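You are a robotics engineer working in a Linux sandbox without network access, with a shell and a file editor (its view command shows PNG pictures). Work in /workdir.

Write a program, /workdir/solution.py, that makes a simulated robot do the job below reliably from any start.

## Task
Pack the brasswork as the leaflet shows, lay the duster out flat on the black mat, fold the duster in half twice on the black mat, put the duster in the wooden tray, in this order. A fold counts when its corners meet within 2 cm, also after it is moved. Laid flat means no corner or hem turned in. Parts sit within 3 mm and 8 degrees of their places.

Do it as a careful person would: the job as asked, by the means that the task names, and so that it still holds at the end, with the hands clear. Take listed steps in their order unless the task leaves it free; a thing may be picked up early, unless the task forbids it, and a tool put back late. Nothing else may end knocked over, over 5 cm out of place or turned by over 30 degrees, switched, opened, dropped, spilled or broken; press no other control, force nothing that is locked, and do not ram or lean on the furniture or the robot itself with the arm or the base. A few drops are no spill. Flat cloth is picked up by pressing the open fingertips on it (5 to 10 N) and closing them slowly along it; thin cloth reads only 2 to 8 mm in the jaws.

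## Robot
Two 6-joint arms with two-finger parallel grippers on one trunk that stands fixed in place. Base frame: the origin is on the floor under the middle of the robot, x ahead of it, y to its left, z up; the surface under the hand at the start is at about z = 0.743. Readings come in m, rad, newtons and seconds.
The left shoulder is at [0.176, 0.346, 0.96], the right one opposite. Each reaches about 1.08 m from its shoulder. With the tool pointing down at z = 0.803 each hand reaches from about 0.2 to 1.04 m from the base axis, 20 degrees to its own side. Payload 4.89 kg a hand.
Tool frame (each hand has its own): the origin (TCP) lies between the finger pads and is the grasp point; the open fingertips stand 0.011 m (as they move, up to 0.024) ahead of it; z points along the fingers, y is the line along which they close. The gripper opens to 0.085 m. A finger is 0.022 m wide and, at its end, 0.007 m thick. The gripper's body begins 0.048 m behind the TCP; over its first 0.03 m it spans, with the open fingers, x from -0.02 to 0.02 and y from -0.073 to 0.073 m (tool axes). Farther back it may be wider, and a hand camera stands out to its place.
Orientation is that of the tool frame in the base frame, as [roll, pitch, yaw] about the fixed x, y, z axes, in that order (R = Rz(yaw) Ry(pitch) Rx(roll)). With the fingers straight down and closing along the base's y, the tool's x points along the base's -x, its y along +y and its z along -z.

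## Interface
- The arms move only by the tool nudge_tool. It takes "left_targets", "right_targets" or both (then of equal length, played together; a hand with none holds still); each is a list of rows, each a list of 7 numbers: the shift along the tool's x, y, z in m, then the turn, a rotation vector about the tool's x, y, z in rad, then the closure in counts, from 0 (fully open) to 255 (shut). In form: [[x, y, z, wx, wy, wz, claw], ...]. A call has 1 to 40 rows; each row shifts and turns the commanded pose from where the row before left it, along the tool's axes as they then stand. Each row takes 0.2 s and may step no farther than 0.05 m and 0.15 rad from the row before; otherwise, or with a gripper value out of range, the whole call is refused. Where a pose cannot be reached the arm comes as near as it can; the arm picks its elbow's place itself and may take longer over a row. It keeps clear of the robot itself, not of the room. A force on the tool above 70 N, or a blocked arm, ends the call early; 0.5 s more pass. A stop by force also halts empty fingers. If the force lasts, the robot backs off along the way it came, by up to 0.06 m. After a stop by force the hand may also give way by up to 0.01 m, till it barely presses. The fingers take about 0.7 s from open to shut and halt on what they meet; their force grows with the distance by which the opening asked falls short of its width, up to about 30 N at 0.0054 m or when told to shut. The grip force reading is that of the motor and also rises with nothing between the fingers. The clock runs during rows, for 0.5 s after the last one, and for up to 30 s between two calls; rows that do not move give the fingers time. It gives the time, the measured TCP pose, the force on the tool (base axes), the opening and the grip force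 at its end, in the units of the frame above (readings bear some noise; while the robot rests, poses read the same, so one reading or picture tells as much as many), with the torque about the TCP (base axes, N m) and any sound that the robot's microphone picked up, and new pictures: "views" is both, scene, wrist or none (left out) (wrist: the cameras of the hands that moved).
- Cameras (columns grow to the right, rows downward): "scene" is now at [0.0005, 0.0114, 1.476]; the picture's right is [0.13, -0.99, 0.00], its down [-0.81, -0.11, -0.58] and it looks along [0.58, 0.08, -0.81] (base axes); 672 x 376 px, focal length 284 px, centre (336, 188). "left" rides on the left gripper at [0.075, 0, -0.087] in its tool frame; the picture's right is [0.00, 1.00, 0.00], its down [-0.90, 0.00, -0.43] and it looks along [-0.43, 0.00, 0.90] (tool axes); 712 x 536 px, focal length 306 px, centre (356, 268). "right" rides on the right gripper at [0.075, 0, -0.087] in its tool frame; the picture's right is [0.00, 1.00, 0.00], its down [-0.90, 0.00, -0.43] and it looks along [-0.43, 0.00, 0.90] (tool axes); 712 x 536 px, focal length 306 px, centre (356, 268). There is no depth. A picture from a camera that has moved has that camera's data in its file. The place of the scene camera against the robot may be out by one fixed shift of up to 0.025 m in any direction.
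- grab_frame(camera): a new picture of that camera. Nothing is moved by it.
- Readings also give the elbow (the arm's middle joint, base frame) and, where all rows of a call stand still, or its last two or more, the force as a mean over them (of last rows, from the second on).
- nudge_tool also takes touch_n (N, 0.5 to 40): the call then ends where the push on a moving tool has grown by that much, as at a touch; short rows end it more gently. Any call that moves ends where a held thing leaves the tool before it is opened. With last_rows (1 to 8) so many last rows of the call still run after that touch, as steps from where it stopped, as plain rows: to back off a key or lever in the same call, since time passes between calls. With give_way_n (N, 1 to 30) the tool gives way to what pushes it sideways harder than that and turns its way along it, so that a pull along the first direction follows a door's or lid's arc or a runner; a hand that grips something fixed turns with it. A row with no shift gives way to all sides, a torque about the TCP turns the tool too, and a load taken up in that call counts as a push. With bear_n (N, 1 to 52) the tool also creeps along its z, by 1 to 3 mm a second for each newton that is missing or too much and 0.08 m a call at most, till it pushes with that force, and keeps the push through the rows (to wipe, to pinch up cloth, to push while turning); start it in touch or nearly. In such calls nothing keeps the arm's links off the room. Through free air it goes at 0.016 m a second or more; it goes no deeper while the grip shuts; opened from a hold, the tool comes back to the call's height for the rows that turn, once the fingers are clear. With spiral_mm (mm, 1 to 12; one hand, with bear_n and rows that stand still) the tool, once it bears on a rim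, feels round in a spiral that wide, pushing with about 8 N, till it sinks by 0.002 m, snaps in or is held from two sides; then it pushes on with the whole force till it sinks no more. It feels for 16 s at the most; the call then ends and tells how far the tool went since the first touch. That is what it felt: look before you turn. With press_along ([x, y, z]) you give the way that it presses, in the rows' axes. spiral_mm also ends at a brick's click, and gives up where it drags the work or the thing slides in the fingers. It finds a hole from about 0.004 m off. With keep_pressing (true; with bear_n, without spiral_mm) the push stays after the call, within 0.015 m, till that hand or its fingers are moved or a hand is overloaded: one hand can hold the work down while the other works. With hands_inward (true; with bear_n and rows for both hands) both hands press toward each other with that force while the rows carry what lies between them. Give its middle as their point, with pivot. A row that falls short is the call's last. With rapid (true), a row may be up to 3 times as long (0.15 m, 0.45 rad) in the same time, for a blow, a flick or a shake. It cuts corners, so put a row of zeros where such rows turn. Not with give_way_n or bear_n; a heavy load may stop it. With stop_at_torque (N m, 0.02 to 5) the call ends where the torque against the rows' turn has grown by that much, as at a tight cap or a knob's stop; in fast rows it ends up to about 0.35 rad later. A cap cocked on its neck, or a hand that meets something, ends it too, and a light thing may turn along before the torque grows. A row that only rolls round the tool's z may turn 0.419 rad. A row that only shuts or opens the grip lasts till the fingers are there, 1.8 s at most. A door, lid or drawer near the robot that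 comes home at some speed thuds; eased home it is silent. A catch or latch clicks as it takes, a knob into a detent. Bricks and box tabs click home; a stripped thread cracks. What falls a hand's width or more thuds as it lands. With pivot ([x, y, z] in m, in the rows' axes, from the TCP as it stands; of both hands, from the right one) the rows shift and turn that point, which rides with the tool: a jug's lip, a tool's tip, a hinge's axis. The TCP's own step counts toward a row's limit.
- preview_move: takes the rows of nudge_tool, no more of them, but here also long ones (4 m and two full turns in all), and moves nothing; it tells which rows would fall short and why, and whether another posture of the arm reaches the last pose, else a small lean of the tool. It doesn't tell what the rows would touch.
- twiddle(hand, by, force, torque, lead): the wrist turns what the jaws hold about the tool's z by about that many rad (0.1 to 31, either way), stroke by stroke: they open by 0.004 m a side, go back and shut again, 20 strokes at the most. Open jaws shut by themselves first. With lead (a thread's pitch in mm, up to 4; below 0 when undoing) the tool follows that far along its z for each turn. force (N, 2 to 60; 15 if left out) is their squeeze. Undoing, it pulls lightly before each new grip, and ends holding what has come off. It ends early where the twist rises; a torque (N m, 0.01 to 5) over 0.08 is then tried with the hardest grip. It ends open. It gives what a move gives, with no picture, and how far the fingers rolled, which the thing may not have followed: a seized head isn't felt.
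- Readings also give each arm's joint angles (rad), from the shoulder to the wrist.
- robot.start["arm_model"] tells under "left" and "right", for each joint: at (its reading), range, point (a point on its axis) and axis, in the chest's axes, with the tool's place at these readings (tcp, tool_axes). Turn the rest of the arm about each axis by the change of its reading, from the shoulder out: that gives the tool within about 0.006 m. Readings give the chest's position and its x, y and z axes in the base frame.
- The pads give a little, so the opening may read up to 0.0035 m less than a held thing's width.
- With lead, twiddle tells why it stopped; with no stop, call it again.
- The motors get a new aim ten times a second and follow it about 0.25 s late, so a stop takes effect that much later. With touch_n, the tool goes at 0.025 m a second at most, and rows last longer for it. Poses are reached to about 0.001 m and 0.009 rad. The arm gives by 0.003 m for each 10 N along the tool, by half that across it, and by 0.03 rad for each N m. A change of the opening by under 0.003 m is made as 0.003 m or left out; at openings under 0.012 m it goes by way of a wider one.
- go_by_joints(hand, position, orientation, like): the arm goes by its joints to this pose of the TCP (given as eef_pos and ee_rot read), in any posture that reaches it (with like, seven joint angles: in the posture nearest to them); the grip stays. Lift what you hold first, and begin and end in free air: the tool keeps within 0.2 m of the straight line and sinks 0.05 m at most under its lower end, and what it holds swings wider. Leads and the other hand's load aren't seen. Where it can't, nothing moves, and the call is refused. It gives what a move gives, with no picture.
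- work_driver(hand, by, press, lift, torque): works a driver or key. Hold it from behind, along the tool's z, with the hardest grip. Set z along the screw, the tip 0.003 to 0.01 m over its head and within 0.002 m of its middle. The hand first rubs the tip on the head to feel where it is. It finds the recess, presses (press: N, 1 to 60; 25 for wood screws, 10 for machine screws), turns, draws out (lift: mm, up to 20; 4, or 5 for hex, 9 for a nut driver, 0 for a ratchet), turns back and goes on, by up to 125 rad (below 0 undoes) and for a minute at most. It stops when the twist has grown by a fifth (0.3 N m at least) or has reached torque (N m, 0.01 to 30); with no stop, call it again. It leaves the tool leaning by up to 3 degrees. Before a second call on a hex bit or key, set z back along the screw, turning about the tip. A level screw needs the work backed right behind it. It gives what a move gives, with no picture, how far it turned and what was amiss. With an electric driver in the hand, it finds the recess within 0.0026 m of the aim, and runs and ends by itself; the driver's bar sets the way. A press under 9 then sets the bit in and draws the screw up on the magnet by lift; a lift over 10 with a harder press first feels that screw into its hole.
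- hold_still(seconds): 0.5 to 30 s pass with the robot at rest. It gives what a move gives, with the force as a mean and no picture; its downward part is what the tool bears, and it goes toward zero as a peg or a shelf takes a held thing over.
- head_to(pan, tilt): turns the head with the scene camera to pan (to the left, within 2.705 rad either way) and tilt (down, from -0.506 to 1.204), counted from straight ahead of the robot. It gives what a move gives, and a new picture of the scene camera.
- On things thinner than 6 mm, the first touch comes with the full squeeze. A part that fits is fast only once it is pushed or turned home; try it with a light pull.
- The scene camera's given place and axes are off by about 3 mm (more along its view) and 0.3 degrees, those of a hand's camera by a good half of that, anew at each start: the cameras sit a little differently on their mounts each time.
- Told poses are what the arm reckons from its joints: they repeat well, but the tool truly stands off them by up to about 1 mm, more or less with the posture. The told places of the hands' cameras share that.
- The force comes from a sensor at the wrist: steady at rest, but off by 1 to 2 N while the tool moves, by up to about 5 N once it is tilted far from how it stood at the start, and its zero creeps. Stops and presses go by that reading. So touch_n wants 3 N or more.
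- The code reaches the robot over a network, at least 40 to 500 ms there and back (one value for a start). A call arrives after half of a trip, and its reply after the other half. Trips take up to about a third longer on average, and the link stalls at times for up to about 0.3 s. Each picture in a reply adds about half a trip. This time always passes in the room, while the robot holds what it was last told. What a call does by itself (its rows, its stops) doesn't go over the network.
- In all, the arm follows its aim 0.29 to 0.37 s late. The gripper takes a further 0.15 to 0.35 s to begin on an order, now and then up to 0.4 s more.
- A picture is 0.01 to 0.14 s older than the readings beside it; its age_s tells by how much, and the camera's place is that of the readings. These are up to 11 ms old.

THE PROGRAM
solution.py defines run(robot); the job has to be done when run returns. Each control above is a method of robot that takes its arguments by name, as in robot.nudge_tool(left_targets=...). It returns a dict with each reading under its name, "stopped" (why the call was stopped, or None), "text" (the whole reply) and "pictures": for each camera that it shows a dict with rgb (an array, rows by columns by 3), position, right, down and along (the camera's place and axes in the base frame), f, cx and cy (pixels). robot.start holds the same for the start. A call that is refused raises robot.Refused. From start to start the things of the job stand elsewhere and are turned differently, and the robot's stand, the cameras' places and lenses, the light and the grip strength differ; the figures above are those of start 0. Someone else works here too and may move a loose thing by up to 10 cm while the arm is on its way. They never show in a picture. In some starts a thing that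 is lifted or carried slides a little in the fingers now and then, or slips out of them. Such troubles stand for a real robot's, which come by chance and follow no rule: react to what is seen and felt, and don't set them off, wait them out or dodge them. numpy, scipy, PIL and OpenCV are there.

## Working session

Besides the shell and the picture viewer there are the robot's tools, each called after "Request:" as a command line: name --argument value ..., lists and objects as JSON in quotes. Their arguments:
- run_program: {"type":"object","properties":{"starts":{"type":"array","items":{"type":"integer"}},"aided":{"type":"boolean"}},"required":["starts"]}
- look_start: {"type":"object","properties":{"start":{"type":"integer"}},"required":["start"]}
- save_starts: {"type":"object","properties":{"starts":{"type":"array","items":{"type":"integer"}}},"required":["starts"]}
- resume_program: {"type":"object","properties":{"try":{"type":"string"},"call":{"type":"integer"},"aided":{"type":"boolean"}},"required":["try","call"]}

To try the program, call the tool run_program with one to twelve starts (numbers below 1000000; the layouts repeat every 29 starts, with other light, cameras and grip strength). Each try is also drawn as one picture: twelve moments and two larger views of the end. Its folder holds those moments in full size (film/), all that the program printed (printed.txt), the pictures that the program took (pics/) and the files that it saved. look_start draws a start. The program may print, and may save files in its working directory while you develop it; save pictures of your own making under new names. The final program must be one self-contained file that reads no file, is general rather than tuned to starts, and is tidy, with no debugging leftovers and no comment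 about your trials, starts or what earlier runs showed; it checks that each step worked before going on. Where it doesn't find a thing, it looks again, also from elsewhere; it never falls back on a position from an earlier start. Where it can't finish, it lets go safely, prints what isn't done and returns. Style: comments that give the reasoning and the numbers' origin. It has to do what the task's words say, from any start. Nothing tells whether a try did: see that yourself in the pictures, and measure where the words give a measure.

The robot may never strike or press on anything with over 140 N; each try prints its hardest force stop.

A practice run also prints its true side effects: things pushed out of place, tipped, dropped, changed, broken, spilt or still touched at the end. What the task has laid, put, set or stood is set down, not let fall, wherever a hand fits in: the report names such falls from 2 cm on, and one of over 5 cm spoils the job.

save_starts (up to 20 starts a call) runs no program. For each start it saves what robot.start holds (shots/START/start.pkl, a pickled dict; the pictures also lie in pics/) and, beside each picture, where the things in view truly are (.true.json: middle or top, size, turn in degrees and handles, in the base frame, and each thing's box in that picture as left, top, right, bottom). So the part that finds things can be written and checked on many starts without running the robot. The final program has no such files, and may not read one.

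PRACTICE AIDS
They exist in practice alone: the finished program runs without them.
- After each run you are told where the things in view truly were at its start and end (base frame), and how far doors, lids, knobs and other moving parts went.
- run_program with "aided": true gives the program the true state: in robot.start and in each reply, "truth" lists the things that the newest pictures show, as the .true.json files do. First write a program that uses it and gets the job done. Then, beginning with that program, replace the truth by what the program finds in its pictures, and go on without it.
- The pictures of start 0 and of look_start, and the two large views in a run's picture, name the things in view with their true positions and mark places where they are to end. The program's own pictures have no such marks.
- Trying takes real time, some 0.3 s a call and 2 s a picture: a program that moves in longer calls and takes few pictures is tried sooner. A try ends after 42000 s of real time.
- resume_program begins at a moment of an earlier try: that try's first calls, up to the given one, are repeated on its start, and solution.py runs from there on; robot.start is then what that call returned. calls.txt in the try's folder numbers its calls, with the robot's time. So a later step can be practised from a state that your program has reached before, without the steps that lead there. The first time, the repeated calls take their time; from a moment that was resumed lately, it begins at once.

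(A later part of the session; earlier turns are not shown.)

```bash
cd /workdir; cat src/d_brass.py
```

```text
# ----------------------------------------------------------------------- packing the brasswork

CLEAR_Z = 0.865  # with the TCP this high the fingertips pass over every part, loose or packed
SURVEY_Z = 1.09  # from here one picture takes in the block and the parts, and the hand clears the leaflet
LOOKOUTS = [(0.55, 0.50), (0.68, 0.45), (0.45, 0.55), (0.60, 0.25), (0.60, 0.70), (0.60, 0.05)]
# From the block's middle; glare and what the fingers hide change from one to the next.
SURVEYS = [(0.0, 0.06), (0.08, 0.10), (-0.07, -0.02), (-0.04, -0.25), (-0.07, 0.18), (0.13, -0.08), (0.0, -0.45)]
# A fallen part is taken with the hand tipped forward by this much, and raised by tipping the hand
# back through a quarter turn: at both ends the gripper's body and its camera clear the bench.
TUMBLE_PITCH = 0.55


def cloud(things):
    """Points on the things' edges, under a centimetre apart."""
    clouds = [np.zeros((0, 3))]
    for thing in things:
        for (_, points, _, _), across in product(thing.kind.pieces, (False, True)):
            ends = np.roll(points, len(points) // 2 if across else 1, 0)
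            lines = np.linspace(points, ends, int(thing.kind.radius / 0.004) + 2)
            clouds.append(thing.foot + thing.rotation.apply(lines.reshape(-1, 3)))
    return np.vstack(clouds)


def room(position, rotation, gap, points):
    """The least distance from the hand, coming in along its fingers, to these points."""
    x, y, z = rotation.inv().apply(points - position).T
    tip = tip_length(gap)
    # (x from, x to, |y| from, |y| to, foremost z) of the pads, the knuckles, the body and the camera.
    boxes = [(-0.011, 0.011, gap / 2, gap / 2 + 0.013, tip), (-0.02, 0.02, -1, gap / 2 + 0.035, tip - 0.032),
             (-0.04, 0.04, -1, 0.073, -0.07), (0.0, 0.105, -1, 0.04, -0.06)]
    return min(np.max([back - x, x - front, near - abs(y), abs(y) - far, z - end], axis=0).min()
               for back, front, near, far, end in boxes)


@dataclass
class Grasp:
    position: np.ndarray
    yaw: float
    pitch: float
    width: float
    skew: float  # of the hand against a lying part's way from head to foot
    merit: float = 0.0

    @property
    def rotation(self):
        return down(self.yaw, self.pitch)

    @property
    def gap(self):
        return min(self.width + 0.014, FULL_GAP)

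    def before(self, z):
        """The pose at this height on the way in along the fingers."""
        pointing = self.rotation.apply(UP)
        return self.position + pointing * (z - self.position[2]) / pointing[2], self.rotation

    def like(self, other):
        return (np.linalg.norm(self.position - other.position) < 0.01
                and (self.rotation.inv() * other.rotation).magnitude() < 0.35)


class Packer:
    """The left hand puts the six parts into the block, in the leaflet's order."""

    def __init__(self, arms):
        self.arms = arms
        self.block = None
        self.mat = None
        self.loose = []
        self.tried = set()   # the leaflet's steps whose parts were brought to their sockets
        self.filled = set()  # and those whose parts were last seen in them
        self.failed = []     # grasps that didn't work

    def packed(self, block=None):
        return [seat(block or self.block, index) for index in sorted(self.filled)]

    def obstacles(self):
        return cloud([self.block, *self.packed(), *self.loose])

    def ground(self, xy):
        if beyond(self.block, BLOCK_HALF, xy) < 0:
            return BLOCK_TOP
        return MAT_Z if beyond(self.mat, MAT_HALF, xy) < 0 else BENCH_Z

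    def pack(self, mat):
        self.mat = mat
        for index in 2 * list(range(len(PACKING))):  # the second round is for what is then still missing
            for _ in range(10):
                part = None if index in self.filled else self.choose(PACKING[index][0])
                if part is None:
                    break
                self.bring(part, index)
        missing = [kind.name for index, (kind, _, _) in enumerate(PACKING) if index not in self.filled]
        if missing:
            raise Trouble("not in the block: " + ", ".join(missing))

    def bring(self, part, index):
        """One try at this part: into its socket if it stands, else onto the mat and nearer to standing."""
        part, grasp = self.approach(part)
        if grasp is None:
            return
        held = self.take(part, grasp)
        inserting = held is not None and part.posture == UPRIGHT
        if inserting and self.insert(held, index):
            self.let_go(grasp.width + 0.010)
        elif held is None or not self.set_aside(held, grasp):
            self.let_go(grasp.gap)
            self.loose = []  # it has fallen or isn't where it seemed, and others may have been moved
        if inserting:
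            self.tried.add(index)
            self.inspect(index)

    # Looking

    def look_from(self, position, rotation):
        self.arms.claw[LEFT] = 0
        self.arms.travel(LEFT, position, rotation, CLEAR_Z, rest=2)
        return self.arms.look(LEFT)

    def locate_block(self):
        for xy in LOOKOUTS:
            block = find_block(self.look_from(at(xy, SURVEY_Z), down(0, -0.25)))
            if block is not None:
                self.block = block
                return
        raise Trouble("the carrying block is not to be seen")

    def refit_block(self, view, depth=False):
        """The block near its known place in this picture; with depth, also along the line of sight."""
        steps = np.vstack([LEVEL, unit(self.block.middle - view.eye)]) if depth else LEVEL
        matcher = Matcher(view, evidence(view), self.block, 0.012, 2)
        return matcher.fit(self.block, 0.002 * steps, [0.01 * UP], carried=self.packed)[1]

    def calibrate(self):
        """Finds the block, and how the camera is off on its mount. The sockets leave a millimetre of play,
        the camera may be out by two; but its error turns with the wrist, and the block stays where it is."""
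        for middle in (0.0, 0.4, -0.4):
            self.locate_block()
            sums, blocks = [], []
            for yaw in middle + np.array([-1.5, 0.0, 1.5]):
                # With the TCP 45 mm past the block's middle, no finger hides a socket.
                view = self.look_from(at(self.block.foot[:2] + 0.045 * toward(yaw), 0.875), down(yaw))
                blocks.append(self.refit_block(view, depth=True))
                sums.append(np.c_[np.eye(3)[:, :2], -self.arms.rotation(LEFT).as_matrix()])
            sums, seen = np.vstack(sums), np.hstack([block.foot - BENCH_Z * UP for block in blocks])
            answer = np.linalg.lstsq(sums, seen, rcond=None)[0]
            if np.abs(sums @ answer - seen).max() < 0.0015 and min(block.match for block in blocks) > 0.7:
                self.arms.camera_error[LEFT] = answer[2:]
                self.block = Thing(BLOCK, at(answer, BENCH_Z), Rotation.concatenate([b.rotation for b in blocks]).mean())
                return
        # Without it, the hand has to feel for the sockets more often.

    def remember(self, parts):
        self.loose = [old for old in self.loose if all(np.linalg.norm(old.middle - new.middle) > 0.02 for new in parts)]
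        self.loose += parts

    def choose(self, kind):
        """The loose part of this kind that is easiest to take, or None. Before the hand goes down among
        the parts it looks for all of them, so as to keep clear of each."""
        for looks, offset in enumerate(SURVEYS + [None]):
            choice = [part for part in self.loose if part.kind is kind]
            if offset is None or (choice and (looks >= 3 or len(self.loose) + len(self.filled) >= len(PACKING))):
                return max(choice, key=lambda part: max((g.merit for g in self.grasps(part)), default=-1), default=None)
            view = self.look_from(at(self.block.foot[:2] + offset, SURVEY_Z), down(0, -0.25))
            self.remember(find_parts(view, self.block, self.mat, self.packed(), self.ground))

    def inspect(self, newest):
        """Sees which parts sit in their sockets; one that is missed is looked for from two more sides."""
        seated = set()
        for side in (0.0, 0.5, -0.5):
            for _ in range(2):
                # From here the camera looks at the lenses over the round row, and no finger is in its way.
                view = self.look_from(at(self.block.foot, 0.90), down(self.block.yaw + side, 0.15))
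                block = self.refit_block(view)
                if block.match > 0.7:
                    break
                self.locate_block()
            if np.linalg.norm(block.foot - self.block.foot) > 0.002 or abs(wrap(block.yaw - self.block.yaw)) > 0.02:
                self.block = block  # it has been moved
            layers = evidence(view, block)
            seated |= {index for index in self.tried - seated if sits(view, layers, block, index)}
            if seated >= self.filled | {newest}:
                break
        self.filled = seated

    # Picking

    def grasps(self, part):
        """The ways to take this part that are within reach, the best first."""
        kind = part.kind
        pitches = [0.0, -0.15, 0.15, -0.3, 0.3] + [TUMBLE_PITCH] * (part.posture != UPRIGHT)
        if part.posture == LYING:
            # Taken this far from its foot, it stands on the mat before the tipped fingers touch that.
            spot = part.foot + max(0.022, kind.height - 0.036) * part.axis
            ways = [(bearing(-part.axis) + skew, skew, *((part.middle, kind.height) if lengthwise else (spot, kind.width)))
                    for skew, lengthwise in ((0, False), (np.pi, False), (np.pi / 2, True), (-np.pi / 2, True))]
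        elif kind is LAMP:  # by its plain sides, the lens toward the camera
            ways = [(part.yaw + np.pi, 0, part.foot, kind.width)]
        else:
            ways = [(yaw, 0, part.foot, kind.width) for yaw in np.radians(np.arange(-165, 166, 15))]
        tips = part.ground + (0.002 if part.posture == LYING else kind.tips)
        points = cloud([self.block, *self.packed(), *(other for other in self.loose if other is not part)])
        points = points[np.linalg.norm(points - part.middle, axis=1) < np.linalg.norm(points - part.middle, axis=1).min() + 0.17]
        grasps = []
        for (yaw, skew, spot, width), pitch in product(ways, pitches):
            yaw = reachable_yaw(LEFT, spot, yaw)
            rotation = down(yaw, pitch)
            grasp = Grasp(at(spot, tips + 0.01), yaw, pitch, width, skew)
            grasp.position, _ = grasp.before(tips - fingertip(rotation, width, 0)[2])
            if spare_reach(LEFT, grasp.position, rotation) < 0.005 or (pitch == TUMBLE_PITCH and skew):
                continue
            free = room(grasp.position, rotation, grasp.gap, points)
            wrist = grasp.position - 0.242 * rotation.apply(UP)
            plainness = -0.002 * abs(wrap(yaw - self.block.yaw)) - 0.01 * abs(pitch)
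            if part.posture != UPRIGHT:
                plainness = plainness / 4 - 0.008 * (pitch != TUMBLE_PITCH) - 0.008 * (width > kind.width)
            grasp.merit = (min(free, 0.012) + 4 * min(free - 0.003, 0) + plainness - 0.01 * sum(map(grasp.like, self.failed))
                           - 0.5 * max(wrist[0] - self.mat.foot[0] - 0.16, 0))  # the leaflet stands behind the mat
            grasps.append(grasp)
        return sorted(grasps, key=lambda grasp: -grasp.merit)

    def plan(self, part):
        for grasp in self.grasps(part)[:12]:
            over = grasp.before(CLEAR_Z + 0.01)
            if self.arms.can({LEFT: [(at(self.arms.position(LEFT), over[0][2]), None), over, (grasp.position, None)]}):
                return grasp
        return None

    def approach(self, part):
        """Stands the hand before the part and measures it from there, till the plan no longer changes.
        Returns the part and its grasp; no grasp where it isn't what it seemed."""
        grasp = self.plan(part)
        for _ in range(4):
            if grasp is None:
                break
            self.arms.claw[LEFT] = closure(grasp.gap)
            self.arms.travel(LEFT, *grasp.before(part.ground + 0.11), CLEAR_Z, rest=2)
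            view = self.arms.look(LEFT)
            layers = discount(view, evidence(view, self.block), self.packed())
            seen = explain(view, layers, view.project(part.middle), self.ground)
            self.loose.remove(part)
            self.remember([seen] if seen.believable else [])
            if not seen.believable or seen.kind is not part.kind:
                self.failed.append(grasp)  # so that the next look is from another side
                break
            part, last, grasp = seen, grasp, self.plan(seen)
            if grasp is not None and grasp.like(last):
                return part, grasp
        return part, None

    def take(self, part, grasp):
        """Grips the part; returns it in the tool's frame, or None if that failed."""
        arms = self.arms
        arms.claw[LEFT] = closure(grasp.gap)
        arms.go(LEFT, *grasp.before(cloud([part])[:, 2].max() + 0.032))
        touched = arms.go(LEFT, grasp.position, grasp.rotation, step=0.01, rest=1, touch_n=8)
        if np.linalg.norm(arms.position(LEFT) - grasp.position) < 0.004:
            if touched:  # the bench, under a lying part
                arms.shift({LEFT: 0.002 * UP})
            arms.grip([LEFT], grasp.width - 0.003, rows=3)
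            # The pads give by about a millimetre. A fallen part may be held by its waist or its flange.
            if self.holding() and (part.posture != UPRIGHT or abs(arms.gap(LEFT) - grasp.width + 0.001) < 0.004):
                self.loose.remove(part)
                return self.in_tool(self.centred(part))
        self.failed.append(grasp)
        return None

    def holding(self):
        self.arms.grip([LEFT], 0.0)
        return self.arms.gap(LEFT) > 0.006

    def centred(self, part):
        """The part as the closing jaws have left it: midway between them and, if it stands, square to them."""
        rotation = self.arms.rotation(LEFT)
        across = rotation.apply([0, 1, 0])
        foot = part.foot - across * ((part.middle - self.arms.position(LEFT)) @ across)
        return Thing(part.kind, foot, spin(bearing(rotation.apply([1, 0, 0]))) if part.posture == UPRIGHT else part.rotation)

    def in_tool(self, part):
        back = self.arms.rotation(LEFT).inv()
        return Thing(part.kind, back.apply(part.foot - self.arms.position(LEFT)), back * part.rotation)

    def in_room(self, held):
        rotation = self.arms.rotation(LEFT)
        return Thing(held.kind, self.arms.position(LEFT) + rotation.apply(held.foot), rotation * held.rotation)

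    def let_go(self, gap):
        arms = self.arms
        arms.grip([LEFT], max(gap, arms.gap(LEFT) + 0.008), rows=2)
        back = arms.position(LEFT) - 0.05 * arms.rotation(LEFT).apply(UP)
        arms.move({LEFT: [(back, None), (at(back, max(back[2], CLEAR_Z)), None)]}, step=0.03)

    # Carrying

    def way_to(self, held, position, rotation):
        """The route to over this pose at the lowest level that clears everything near the straight way."""
        start, points = self.arms.position(LEFT), self.obstacles()
        own = cloud([self.in_room(held)]) - start
        way, offsets = (position - start)[:2], (points - start)[:, :2]
        passing = np.linalg.norm(offsets - np.outer(np.clip(offsets @ way / max(way @ way, 1e-9), 0, 1), way), axis=1)
        # (how far aside, how far under the TCP) the part, the fingers and the camera reach.
        reaches = [(np.linalg.norm(own[:, :2], axis=1).max() + 0.01, -own[:, 2].min()), (0.06, 0.026), (0.14, -0.01)]
        height = max(start[2] + 0.015, position[2],
                     *(points[passing < aside, 2].max(initial=0) + under + 0.012 for aside, under in reaches))
        return [(at(start, height), None), (at(position, height), rotation)]

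    def carry(self, route, step, **options):
        """Returns whether the part got there. It may slip from the jaws on the way."""
        return self.arms.move({LEFT: route}, step=step, **options) is None and self.arms.gap(LEFT) > 0.006

    def insert(self, held, index):
        """Lowers the held part into its socket; returns whether it went in."""
        arms = self.arms
        target = seat(self.block, index)
        rotation = target.rotation * held.rotation.inv()
        position = at(target.foot, BLOCK_TOP + 0.004) - rotation.apply(held.foot)
        lift, over = self.way_to(held, position, rotation)
        if not (self.carry([lift], 0.025) and self.carry([over], 0.035, rest=1)
                and self.carry([(position + 0.008 * UP, rotation)], 0.02, rest=1)):
            return False
        # A part that has slid in the jaws touches early; 4 mm deep, the socket has it.
        arms.go(LEFT, position - (SOCKET_DEPTH + 0.01) * UP, rotation, step=0.004, touch_n=5)
        if self.in_room(held).foot[2] > BLOCK_TOP - 0.004 and self.holding():
            arms.grip([LEFT], 0.0, rows=3, bear_n=8, spiral_mm=5, press_along=arms.downward(LEFT))
        return self.in_room(held).foot[2] < BLOCK_TOP - 0.004

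    def set_aside(self, held, grasp):
        """Sets the held part down on a free spot of the mat, where the hand has room to take it anew.
        Returns False, with the jaws still shut, if they have lost it."""
        arms = self.arms
        if not self.holding():
            return False
        points = self.obstacles()
        spots = [self.mat.foot[:2] + offset for offset in ([-0.02, 0.14], [0.05, 0.05], [-0.08, 0.04], [0.07, 0.19])]
        for xy, way in product(spots, (-np.pi / 2, -0.9, -2.1, np.pi / 2)):
            yaw = reachable_yaw(LEFT, xy, way + grasp.skew)
            rotation = down(yaw, grasp.pitch - np.pi / 2 * (grasp.pitch == TUMBLE_PITCH))
            position = at(xy, MAT_Z + 0.01 - rotation.apply(cloud([held]))[:, 2].min())
            route = self.way_to(held, at(xy, MAT_Z + 0.07), down(yaw, grasp.pitch))
            route += [(route[-1][0], rotation), (position, rotation)]
            free = np.linalg.norm(points[:, :2] - xy, axis=1).min() > 0.06 and room(position, rotation, grasp.gap, points) > 0.01
            if free and arms.can({LEFT: route}):
                self.carry(route, 0.03, rest=1)
                break
        if not self.holding():
            return False
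        lowest = cloud([self.in_room(held)])[:, 2].min()
        arms.shift({LEFT: (BENCH_Z - 0.005 - lowest) * UP}, step=0.003, touch_n=5)
        self.remember([self.in_room(held)])
        self.let_go(arms.gap(LEFT) + 0.024)
        return True
```

```bash
cd /workdir; cat src/e_outline.py src/f_duster.py
```

```text
# ------------------------------------------------------------------------- seeing the duster

SIDE = 0.38          # of the open duster
CLOTH_Z = MAT_Z + 0.002
NEAR_LEFT, NEAR_RIGHT, FAR_RIGHT, FAR_LEFT = range(4)
DIAGONALS = np.array([[-1, 1], [-1, -1], [1, -1], [1, 1]])


class Outline:
    """The largest patch of yellow in a picture, as it lies on the bench."""

    def __init__(self, view):
        self.view = view
        self.chart = Chart(view.point([view.centre[0], FINGER_ROW / 2], CLOTH_Z), 0.6, 0.0015)
        red, green, blue = np.moveaxis(view.rgb.astype(np.float32), -1, 0)
        yellow = (np.minimum(red, green) - blue) * (cv2.dilate(view.yellow, np.ones((3, 3))) > 0.5)
        plan = view.sample(cv2.GaussianBlur(yellow, (0, 0), 0.7), self.chart.points(CLOTH_Z))
        # A blurred edge lies where the colour is half as strong as within.
        level = 0.5 * np.median(plan[plan > 40]) if (plan > 40).any() else np.inf
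        mask = cv2.morphologyEx((plan > level).astype(np.uint8), cv2.MORPH_OPEN, np.ones((3, 3)))
        contours, _ = cv2.findContours(mask, cv2.RETR_EXTERNAL, cv2.CHAIN_APPROX_NONE)
        contour = max(contours, key=cv2.contourArea, default=np.zeros((1, 1, 2), np.int32))
        self.mask = cv2.drawContours(np.zeros_like(mask), [contour], -1, 1, -1)
        self.area = self.mask.sum() * self.chart.cell ** 2
        self.points = self.chart.place(contour[:, 0, ::-1])
        self.whole = view.shows(np.c_[self.points, np.full(len(self.points), CLOTH_Z)])
        rough = wrap(np.radians(cv2.minAreaRect(self.points.astype(np.float32))[2]), np.pi / 2)
        self.corners = np.array([self.corner(unit(way)) for way in turned(DIAGONALS, rough)])
        self.centre = self.corners.mean(0)
        near_left, near_right, far_right, far_left = self.corners
        across = near_left + far_left - near_right - far_right
        self.yaw = bearing(far_left + far_right - near_left - near_right + [across[1], -across[0]])

    def corner(self, way):
        """The outline's tip in this direction; blur has rounded about 2 mm off it."""
        reach = self.points @ way
        tip = self.points[reach > reach.max() - 0.002].mean(0)
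        return tip + way * (reach.max() + 0.002 - tip @ way)

    def edge(self, through, way):
        """Where the line through this point, going this way, last leaves the duster."""
        offset = self.points - through
        aside = np.abs(offset @ [-way[1], way[0]])
        return through + way * (offset @ way)[aside <= max(aside.min(), 0.004)].max()

    def depth(self, points):
        """How far inside the outline these points lie."""
        contour = self.points.astype(np.float32)
        return np.array([cv2.pointPolygonTest(contour, (float(x), float(y)), True) for x, y in points])


# ----------------------------------------------------------------------- handling the duster

PRESS_N = 7        # within the 5 to 10 N at which the fingertips hold cloth
OVER_Z = 0.84      # with the TCP this high the fingertips pass over the tray and a rumpled duster
LAYER = 0.0017     # what a layer of cloth measures under a fingertip
STILL = [0] * 6
INNER, OUTER = 1, -1
# The left, near, far and right edge, each by its ends for the left hand and for the right.
EDGES = [[NEAR_LEFT, FAR_LEFT], [NEAR_LEFT, NEAR_RIGHT], [FAR_LEFT, FAR_RIGHT], [NEAR_RIGHT, FAR_RIGHT]]
P = dict(release=(0.035, 0.035), arc=(0.085, 0.11), short=(0.003, -0.001), carry=0.085, high=0.006, tab=(0.035, 0.043, 0.065), force={1: 12, 2: 12, 4: 14},
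         iron=7, slidegap=0.012, along=(0.07, 0.06), right=0.018, eased={1: 0.013, 2: 0.017}, drag=4, inset=0.028, stagger=0.007)


@dataclass
class Hold:
    """A hand's hold on an edge: one finger pins the cloth, and the other sweeps the edge up to it."""
    hand: str
    pin: np.ndarray     # where the inner finger stands
    inward: np.ndarray  # from the edge into the cloth
    pitch: float        # keeps two hands' wrists apart

    def pose(self, tip, gap, lean, finger=INNER):
        """The tool's pose with this finger's tip at tip and the wrist leaning inward by lean."""
        middle = heading(self.hand, self.pin)
        yaw = middle + wrap(bearing(self.inward) + np.pi / 2 - middle, np.pi)
        rotation = Rotation.from_rotvec(np.cross(UP, at(self.inward, 0)) * lean) * down(yaw, self.pitch)
        side = finger * np.sign(rotation.apply([0, 1, 0])[:2] @ self.inward)
        return at(tip - rotation.apply([0, side * gap / 2, tip_length(gap)]), tip[2] - fingertip(rotation, gap, side)[2]), rotation


class Duster:
    """Both hands lay the duster on the mat and fold it; the right one takes it to the tray."""

    def __init__(self, arms):
        self.arms = arms
        self.mat = None
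        self.tray = None

    # Looking

    def parked(self, hand):
        side = 0.40 if hand == LEFT else -0.44
        return at([max(self.mat.foot[0] - 0.05, 0.5), self.mat.foot[1] + side], 1.0), down()

    def stand(self, hand, position, rotation):
        """Brings the open hand to this pose and the other one out of its way; returns whether it could."""
        goals = {own: (position, rotation) if own == hand else self.parked(own)
                 for own in ((LEFT, RIGHT) if self.mat else (hand,))}
        self.arms.claw[hand] = 0
        return self.arms.withdraw(goals, CLEAR_Z) is None

    def look_at(self, hand, xy, half):
        """A picture that takes in half on either side of xy along x."""
        for pitch in (0.15, -0.1, -0.3):  # the later ones keep the arm farther from the body
            # Over the fingers, an upright hand's camera sees from 0.27 rad behind to 0.58 ahead of straight down.
            near, far = np.tan(pitch + np.array([-0.27, 0.58]))
            rotation = down(0, pitch)
            position = at(xy, CLOTH_Z) + half / (far - near) * np.array([-near - far, 0, 2.04]) - rotation.apply(CAMERA)
            while spare_reach(hand, position, rotation) < 0.015 and np.linalg.norm(position[:2] - ARM_AXIS[hand]) > 0.6:
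                position += [-0.003, 0.01 * np.sign(ARM_AXIS[hand][1] - position[1]), 0]
            if spare_reach(hand, position, rotation) > 0.015 and self.stand(hand, position, rotation):
                break
        return self.arms.look(hand)

    def look_close(self, xy, outward):
        """A close picture of a corner from outside it, from where each layer's edge shows as a dark line."""
        for pitch, hand in product((0.1, -0.15), (LEFT, RIGHT) if xy[1] > self.mat.foot[1] - 0.27 else (RIGHT,)):
            position, rotation = at(xy - 0.01 * outward, MAT_Z + 0.065), down(bearing(-outward), pitch)
            if spare_reach(hand, position, rotation) > 0.03 and self.stand(hand, position, rotation):
                return self.arms.look(hand)
        raise Trouble("no hand gets over the duster's corner")

    def locate(self, hand, kind, half, places):
        """Finds the mat or the tray from one of these places, and measures it from where all of it shows."""
        yaws = np.radians(np.arange(-40, 41, 5))
        for xy in places:
            for _ in range(2):
                view = self.look_at(hand, xy, half[0] + 0.04)
                thing = find_flat(view, kind, yaws)
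                if thing is None:
                    break
                if thing.match > 0.6 and view.shows(thing.foot + thing.rotation.apply(np.c_[SQUARE * (half + 0.01), np.zeros(4)])):
                    return thing
                xy = thing.foot
        raise Trouble(f"the {kind.name} is not to be seen")

    def see(self, xy, half):
        """The duster's whole outline, looked for round xy first."""
        places = [self.mat.foot[:2] + offset for offset in ([0, 0], [0.2, -0.4], [0, -0.4], [0.2, 0])]
        for _ in range(7):
            hand = LEFT if xy[1] > self.mat.foot[1] - 0.12 else RIGHT
            outline = Outline(self.look_at(hand, xy, half))
            found = outline.area > 0.1 * SIDE ** 2
            if found and outline.whole:
                return outline
            if not found and not places:
                break
            xy, half = outline.centre if found else places.pop(0), min(half + 0.04, 0.28)
        raise Trouble("the duster is not to be seen")

    # Sliding it with shut fingertips

    def has_room(self, hand, position, rotation):
        """In reach, and with the gripper's knuckles clear of the leaflet behind the mat's left part."""
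        knuckles = position - 0.08 * rotation.apply(UP) - self.mat.foot
        return spare_reach(hand, position, rotation) > 0.012 and (knuckles[0] < 0.19 or knuckles[1] < 0.035)

    def leanings(self, tracks, z):
        """Ways to hold shut fingers along {hand: points}, the best first: (tilt, {hand: poses}).
        Upright or leading fingertips chatter, so the wrist leans ahead as far as the reach allows."""
        ways = []
        for tilt in (0.45, 0.6, 0.3):
            choices = []
            for hand, track in tracks.items():
                choices.append([])
                for yaw in heading(hand, track[0]) + np.linspace(-2.5, 2.5, 13):
                    rotation = down(yaw, tilt)
                    poses = [(at(xy, z) - fingertip(rotation, 0.0, 0), rotation) for xy in track]
                    if all(self.has_room(hand, *pose) for pose in poses):
                        wrists = np.array([position - 0.242 * rotation.apply(UP) for position, _ in poses])
                        leading = max(toward(yaw) @ unit(track[-1] - track[0]), -0.6)
                        choices[-1].append((leading + 0.1 * abs(yaw - heading(hand, track[0])), wrists, poses))
            for own in product(*choices):
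                apart = np.linalg.norm(own[0][1] - own[-1][1], axis=1).min() if len(own) > 1 else 1.0
                cost = sum(choice[0] for choice in own) + 2 * abs(tilt - 0.48) + 20 * max(0.27 - apart, 0)
                ways.append((cost, tilt, {hand: choice[2] for hand, choice in zip(tracks, own)}))
        return [way[1:] for way in sorted(ways, key=lambda way: way[0])]

    def slide(self, tracks, layers=1, force=PRESS_N, step=0.02):
        """Presses each hand's fingertips on the cloth and draws them along {hand: points}.
        Returns False if the arms can't get there."""
        arms = self.arms
        aside = {hand: self.parked(hand) for hand in (LEFT, RIGHT) if hand not in tracks}
        if aside:
            arms.withdraw(aside, CLEAR_Z)
        for tilt, poses in self.leanings(tracks, MAT_Z + layers * LAYER)[:24:3]:
            over = {hand: [(at(own[0][0], OVER_Z), own[0][1]), (own[0][0] + 0.008 * UP, None)] for hand, own in poses.items()}
            if arms.can({hand: over[hand] + own + [(at(own[-1][0], OVER_Z), None)] for hand, own in poses.items()}):
                break
        else:
            return False
        arms.claw.update({hand: closure(P['slidegap']) for hand in tracks})
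        # The last millimetres slowly: the arm's mass makes a hard knock of a quick touch.
        if not arms.move(over) and not arms.move({hand: own[:1] for hand, own in poses.items()}, step=0.002):
            bear = dict(bear_n=force, press_along=[float(v) for v in down(0, tilt).inv().apply(-UP)])
            arms.send({hand: [STILL + [arms.claw[hand]]] * 3 for hand in tracks}, **bear)
            arms.move({hand: [(at(position, arms.position(hand)[2]), None) for position, _ in own[1:]]
                       for hand, own in poses.items()}, step=step, **bear)
        arms.move({hand: [(at(arms.position(hand), OVER_Z), None)] for hand in tracks})
        return True

    def next_leg(self, outline, goal):
        """Where the duster goes next, and its leading corners (for the left hand and for the right).
        Cloth slides off the tray's rim but crumples against it. So it goes straight to the left
        till it is past the tray, then forward between the tray and the leaflet."""
        tray_back, tray_side = self.tray.foot[:2] + turned(SQUARE * TRAY_HALF, self.tray.yaw).max(0)
        lane = max(tray_side + 0.005 + SIDE / 2, self.mat.foot[1] - 0.11)
        if outline.corners[NEAR_RIGHT, 1] < tray_side - 0.015:
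            near = outline.corners[EDGES[1], 0]
            return np.array([np.clip(tray_back + 0.03, near.mean(), near.max()) + SIDE / 2, lane]), EDGES[0]
        if outline.centre[0] > goal[0] + 0.05:
            return np.array([goal[0], max(lane, min(outline.centre[1], goal[1]))]), EDGES[1]
        return goal, max(EDGES, key=lambda edge: DIAGONALS[edge].sum(0) @ (goal - outline.centre))

    def tow(self, outline, goal, edge):
        """Draws the duster toward goal by this edge, for as far as the fingers can go at once.
        Returns where its middle should then be."""
        shares = np.linspace(0, 1, 41)
        length = np.linalg.norm(goal - outline.centre) + abs(outline.yaw) * SIDE / 2

        def way(point):  # it is turned square over the first two thirds of the way
            offset = np.exp(-1j * outline.yaw * np.minimum(1.5 * shares, 1)) * complex(*(point - outline.centre))
            return outline.centre + np.outer(shares, goal - outline.centre) + np.c_[offset.real, offset.imag]

        def free(hand, track):
            # A pressing finger jams against the mat's 3 mm edge, so one that starts beside it stays there.
            beside = beyond(self.mat, MAT_HALF, track)
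            return (((beside[0] < -0.008) | (beside > 0.02)) & (beyond(self.tray, TRAY_HALF, track) > 0.03)
                    & (np.linalg.norm(track - ARM_AXIS[hand], axis=1) < 1.02))
        start, end = outline.corners[edge]
        outward = unit(start + end - 2 * outline.centre)
        spots = [(along, abs(inset - 0.025), outline.edge(start + along / SIDE * (end - start), outward) - inset * outward)
                 for along, inset in product(np.arange(0.025, SIDE - 0.02, 0.015), (0.014, 0.028))]
        choices = {LEFT: [], RIGHT: []}
        for (along, cost, spot), hand in product(spots, choices):
            share = shares[max(np.argmin(np.r_[free(hand, way(spot)), False]) - 1, 0)]
            # A leading corner that overhangs its finger by much catches on the mat and rolls under.
            if share * length > min(0.06, 0.7 * length) and (hand == RIGHT or along < 0.06):
                choices[hand].append((share, along, cost, way(spot)))
        # Two fingers near the corners keep the edge taut. One alone serves for a short way only.
        plans = [(min(left[0], right[0]), {LEFT: left, RIGHT: right}, left[1] + SIDE - right[1] + left[2] + right[2])
                 for left, right in product(*choices.values()) if right[1] - left[1] > 0.11]
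        plans += [(min(left[0], 0.09 / length), {LEFT: left}, left[1] + left[2]) for left in choices[LEFT]]
        plans.sort(key=lambda plan: 1.2 * plan[2] - plan[0] * (length + 0.1))
        for count in (2, 1):
            for share, hands, _ in [plan for plan in plans if len(plan[1]) == count][:41:8]:
                stops = np.linspace(0, 40 * share, 4).round().astype(int)
                if self.slide({hand: own[3][stops] for hand, own in hands.items()}):
                    return way(outline.centre)[stops[-1]]
        # No finger gets at the first corner. Drawn along its other diagonal, the duster lets it trail
        # out; drawn from nearer the edge's middle, it also turns toward square.
        shift = (0.07 + max(beyond(self.mat, MAT_HALF, start), 0) / 2) * unit(end - outline.centre)
        wanted = SIDE * np.clip(0.8 - outline.yaw, 0.5, 0.8)
        for _, _, spot in sorted(spots[1::2], key=lambda spot: abs(spot[0] - wanted)):
            track = spot + np.outer(shares, shift)
            if free(RIGHT, track).all() and self.slide({RIGHT: track[::20]}):
                return outline.centre + shift
        raise Trouble("the duster lies where the hands can't draw it")

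    @staticmethod
    def short_corner(outline):
        """The corner that is out of square with the other three, and the way to its proper place."""
        corners, ideal = outline.corners, DIAGONALS * SIDE / 2
        places = []
        for k in range(4):
            rest = np.arange(4) != k
            a, b = ideal[rest] - ideal[rest].mean(0), corners[rest] - corners[rest].mean(0)
            angle = np.arctan2((a[:, 0] * b[:, 1] - a[:, 1] * b[:, 0]).sum(), (a * b).sum())
            place = corners[rest].mean(0) + turned(ideal[k] - ideal[rest].mean(0), angle)
            places.append((np.linalg.norm(turned(a, angle) - b), k, place - corners[k]))
        return min(places, key=lambda place: place[0])[1:]

    @staticmethod
    def flat(outline):
        """A hem or corner turned in, or a pleat, shortens a side and takes from the area."""
        sides = np.linalg.norm(outline.corners - np.roll(outline.corners, 1, 0), axis=1)
        return sides.min() > SIDE - 0.012 and outline.area > 0.965 * SIDE ** 2

    def smooth(self, outline, inward):
        """Pulls out a pleat by the ends of the short side. Where two sides are short, a corner is turned
        in: one that lies on top comes out when drawn outward, one that lies under when drawn inward."""
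        lengths = np.array([np.linalg.norm(np.subtract(*outline.corners[edge])) for edge in EDGES])
        spots = outline.corners - 0.025 * np.array([unit(corner - outline.centre) for corner in outline.corners])
        if np.sort(lengths)[1] > SIDE - 0.014:
            left, right = spots[EDGES[lengths.argmin()]]
            way = unit(left - right) * (SIDE + 0.004 - lengths.min()) / 2
            self.slide({LEFT: [left, left + way], RIGHT: [right, right - way]}, step=0.005)
        else:
            index, missing = self.short_corner(outline)
            track = [spots[index], spots[index] + missing * (-1.5 if inward else 1)]
            self.slide({LEFT if index in (NEAR_LEFT, FAR_LEFT) else RIGHT: track}, step=0.01)

    def lay_flat(self, xy):
        # To the right of the mat's middle, the duster and the hands keep away from the leaflet.
        goal = self.mat.foot[:2] + [-0.006, -0.04]
        repairs = 0
        for _ in range(12):
            outline = self.see(xy, 0.25)
            xy = outline.centre
            # Beyond the far edge a finger has to find room on the mat.
            room = -beyond(self.mat, MAT_HALF, outline.corners[[FAR_LEFT, FAR_RIGHT]]).max()
            if beyond(self.mat, MAT_HALF, outline.points).max() > 0.003 or abs(goal - xy)[1] > 0.03 or room < 0.011:
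                xy = self.tow(outline, *self.next_leg(outline, goal))
            elif self.flat(outline):
                return outline
            else:
                self.smooth(outline, inward=repairs == 1)
                repairs += 1
        raise Trouble("the duster would not lie flat on the mat")

    # Taking it by an edge

    def load_share(self, hold):
        """Where the hand bears on the cloth: -1 on its outer finger alone, 1 on its inner one."""
        force, torque = (np.array(self.arms.state[hold.hand + name]) for name in ("_contact_force", "_wrist_torque"))
        inward, gap = at(hold.inward, 0), self.arms.gap(hold.hand)
        return -(torque @ np.cross(UP, inward) + tip_length(gap) * force @ inward) / max(force[2], 3) / (gap / 2 + 0.003)

    def take(self, hold, layers, tab):
        """Gathers the edge into the jaws; returns whether they have cloth."""
        arms, hand = self.arms, hold.hand
        # The outer finger starts beyond the cloth, but on the mat: it would jam against the mat's edge.
        span = tab + np.clip(-beyond(self.mat, MAT_HALF, hold.pin - tab * hold.inward) - 0.004, 0.003, 0.009)

        def pose(gap, drop):  # the outer finger stands lower by the cloth's thickness, to catch every layer
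            return hold.pose(at(hold.pin, MAT_Z + drop), gap, -min(drop / (gap + 0.007), 0.25))

        def bear(gaps, drop):
            steps = [(arms.position(hand), arms.rotation(hand))] + [pose(gap, drop) for gap in gaps]
            rows = [[*r0.inv().apply((p1 - p0) * [1, 1, 0]), *(r0.inv() * r1).as_rotvec().clip(-0.08, 0.08), closure(gap)]
                    for (p0, r0), (p1, r1), gap in zip(steps, steps[1:], gaps)]
            arms.claw[hand] = closure(gaps[-1])
            stopped = arms.send({hand: rows}, bear_n=P['force'][layers], press_along=arms.downward(hand))
            return "force" not in (stopped or "") and arms.gap(hand) < gaps[-1] + 0.014  # else a finger has jammed
        drop = layers * LAYER
        position, rotation = pose(span, drop)
        arms.claw[hand] = closure(span)
        if arms.move({hand: [(at(position, OVER_Z), rotation), (position + 0.02 * UP, None), (position + 0.002 * UP, None)]}):
            return False
        if not bear([span] * 7, drop):
            return False
        for change in (0.001, 0.001, 0.0007, 0.0005):
            share = self.load_share(hold)
            if abs(share) < 0.4:
                break
            drop += change * np.sign(share)
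            bear([span] * 3, drop)
        # In short calls: the tips swing forward as they shut, and the push is set anew with each call.
        eased = P['eased'].get(layers, 0.0)
        gaps = np.linspace(span, eased, int(np.ceil((span - eased) / (0.0045 if eased else 0.0053))) + 1)[1:]
        if not all(bear(part, drop) for part in np.array_split(gaps, int(np.ceil(len(gaps) / (6 if eased else 7))))):
            return False
        if eased:
            # The push is eased for the last stretch, where the pads would otherwise jam the cloth on the mat.
            arms.shift({hand: 0.0002 * P['force'][layers] * UP})
            way = arms.rotation(hand).inv().apply(at(hold.inward, 0) * (eased - 0.006) / 2 + 0.0004 * UP)
            arms.claw[hand] = closure(0.0)
            arms.send({hand: [[*way / 8, 0, 0, 0, closure(gap)] for gap in np.linspace(eased, 0.0, 9)[1:]]})
        arms.grip([hand], 0.0, rows=2)
        return self.holding([hold])

    def holding(self, holds):
        return all(0.0008 < self.arms.gap(hold.hand) < 0.015 for hold in holds)

    def let_go(self, holds):
        hands = [hold.hand for hold in holds]
        self.arms.grip(hands, 0.035, rows=2)
        self.arms.move({hand: [(at(self.arms.position(hand), OVER_Z), None)] for hand in hands}, step=0.03)

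    def release(self, holds, tips, tab, level, gap):
        """Opens away from the outer finger, which then unrolls the gathered edge and presses it flat."""
        arms = self.arms
        arms.claw.update({hold.hand: closure(gap) for hold in holds})
        arms.move({hold.hand: [hold.pose(tip, gap, 0.0, OUTER)] for hold, tip in zip(holds, tips)}, step=0.006, rest=2)
        arms.move({hold.hand: [hold.pose(at(tip[:2] + way * hold.inward, level + 0.003), gap, -0.1, OUTER) for way in (0, tab + 0.002)]
                   for hold, tip in zip(holds, tips)}, step=0.008)
        arms.send({hold.hand: [STILL + [closure(gap)]] * 7 for hold in holds}, bear_n=P['iron'])
        arms.shift({hold.hand: 0.06 * UP for hold in holds}, step=0.03)

    def put_back(self, holds, level=MAT_Z + 0.009):
        """Lays a held edge down at its pin; it springs nearly flat as the outer finger opens."""
        arms = self.arms
        arms.move({hold.hand: [hold.pose(at(hold.pin, level), min(arms.gap(hold.hand), 0.04), 0.0)] for hold in holds}, step=0.015)
        arms.claw.update({hold.hand: closure(0.045) for hold in holds})
        arms.move({hold.hand: [hold.pose(at(hold.pin, level), 0.045, 0.0)] for hold in holds}, step=0.006, rest=2)
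        arms.move({hold.hand: [(at(arms.position(hold.hand), OVER_Z), None)] for hold in holds}, step=0.03)

    def left_behind(self, hold, corner, along):
        """Whether cloth still lies within 45 mm of where this corner's edge was: a layer was missed."""
        view = self.arms.look(hold.hand)
        deep, aside = np.meshgrid(np.arange(0, 0.045, 0.002), np.arange(0, 0.12, 0.002))
        points = corner + deep[..., None] * hold.inward + aside[..., None] * along
        return view.sample(view.yellow, np.dstack([points, np.full(deep.shape, CLOTH_Z)])).sum() > 20

    def peek(self, holds, tag):
        pass

    def note(self, hold, tag):
        pass

    def fold(self, outline, pairs, layers):
        """Carries two corners over to two others: {hand: (from, to)}."""
        arms = self.arms
        holds, ends = [], []
        tab = P['tab'][layers - 1]
        (a, a2), (b, b2) = (outline.corners[list(pair)] for pair in pairs.values())
        inward = unit(a2 + b2 - a - b)
        close = layers == 2
        for hand, corner, other, target, other_target in zip(pairs, (a, b), (b, a), (a2, b2), (b2, a2)):
            along = P['along'][layers - 1] if hand == RIGHT or not close else 0.025
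            pin = outline.edge(corner + along * unit(other - corner), -inward) + tab * inward
            holds.append(Hold(hand, pin, inward, {RIGHT: 0.32, LEFT: -0.26}[hand] if close else 0.0))
            ends.append(target + along * unit(other_target - target) - inward * ((pin - corner) @ inward + P['short'][layers - 1])
                        + (not close) * P['stagger'] * unit(b2 - a2))
        for count, hold in enumerate(holds):
            if close and count == 0:
                arms.withdraw({LEFT: self.parked(LEFT)}, CLEAR_Z)
            if not self.take(hold, layers, tab):
                self.put_back(holds[:count + 1])
                return False
            self.note(hold, 'shut')
        self.peek(holds, 'taken')
        level = MAT_Z + 0.004 * layers
        low = level + P['high']

        def route(hold, end):
            return [hold.pose(at(hold.pin + share * (end - hold.pin), MAT_Z + share * (low - MAT_Z) + 0.005 * (share < 1) + P['arc'][layers - 1] * np.sin(np.pi * share)), 0.0,
                              -0.25 * (1 - share)) for share in np.linspace(0, 1, 9)[1:]]
        routes = {hold.hand: route(hold, end) for hold, end in zip(holds, ends)}
        arms.move({hand: own[:2] for hand, own in routes.items()}, step=0.018)
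        self.note(holds[0], 'lifted')
        if not self.holding(holds) or (close and self.left_behind(holds[0], a, unit(b - a))):
            arms.move({hand: own[:1] for hand, own in routes.items()}, step=0.018)
            self.put_back(holds)
            return False
        arms.move({hand: own[2:5] for hand, own in routes.items()}, step=0.018)
        self.note(holds[0], 'over')
        arms.move({hand: own[5:] for hand, own in routes.items()}, step=0.018)
        self.peek(holds, 'carried')
        self.release(holds, [at(end, low) for end in ends], tab, level, P['release'][layers - 1])
        return True

    def drag(self, corner, outward, way, layers):
        """Draws the top layer's corner this way with a light touch; the layers under it stay."""
        spot = corner - 1.41 * P['inset'] * outward
        hands = (LEFT, RIGHT) if corner[1] > self.mat.foot[1] else (RIGHT, LEFT)
        return any(self.slide({hand: [spot, spot + way]}, layers, force=P['drag'], step=0.005) for hand in hands)

    def stow(self, outline):
        """Draws the folded duster by its thick edge over the rim and lays it in the middle of the tray."""
        arms = self.arms
        tab = P['tab'][2]
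        middle = outline.corners[[NEAR_RIGHT, FAR_RIGHT]].mean(0)
        inward = unit(outline.centre - middle)
        hold = Hold(RIGHT, outline.edge(middle, -inward) + tab * inward, inward, 0.0)
        arms.withdraw({LEFT: self.parked(LEFT)}, CLEAR_Z)
        if not self.take(hold, 4, tab):
            self.let_go([hold])
            return False
        self.note(hold, 'shut')
        back = toward(np.pi / 2 + wrap(self.tray.yaw, np.pi / 2))
        there = Hold(RIGHT, self.tray.foot[:2] - back * (SIDE / 4 - tab + P['right']), back, 0.0)
        height = P['carry']
        arms.move({RIGHT: [hold.pose(at(hold.pin - 0.085 * inward, CLOTH_Z + height), 0.0, -0.3)]}, step=0.018)
        self.note(hold, 'lifted')
        arms.move({RIGHT: [there.pose(at(there.pin + 0.07 * back, CLOTH_Z + height), 0.0, -0.1)]}, step=0.018)
        self.note(hold, 'over')
        arms.move({RIGHT: [there.pose(at(there.pin, CLOTH_Z + 0.015), 0.0, 0.0)]}, step=0.018)
        self.note(hold, 'tray')
        held = self.holding([hold])
        self.let_go([there])
        return held
```

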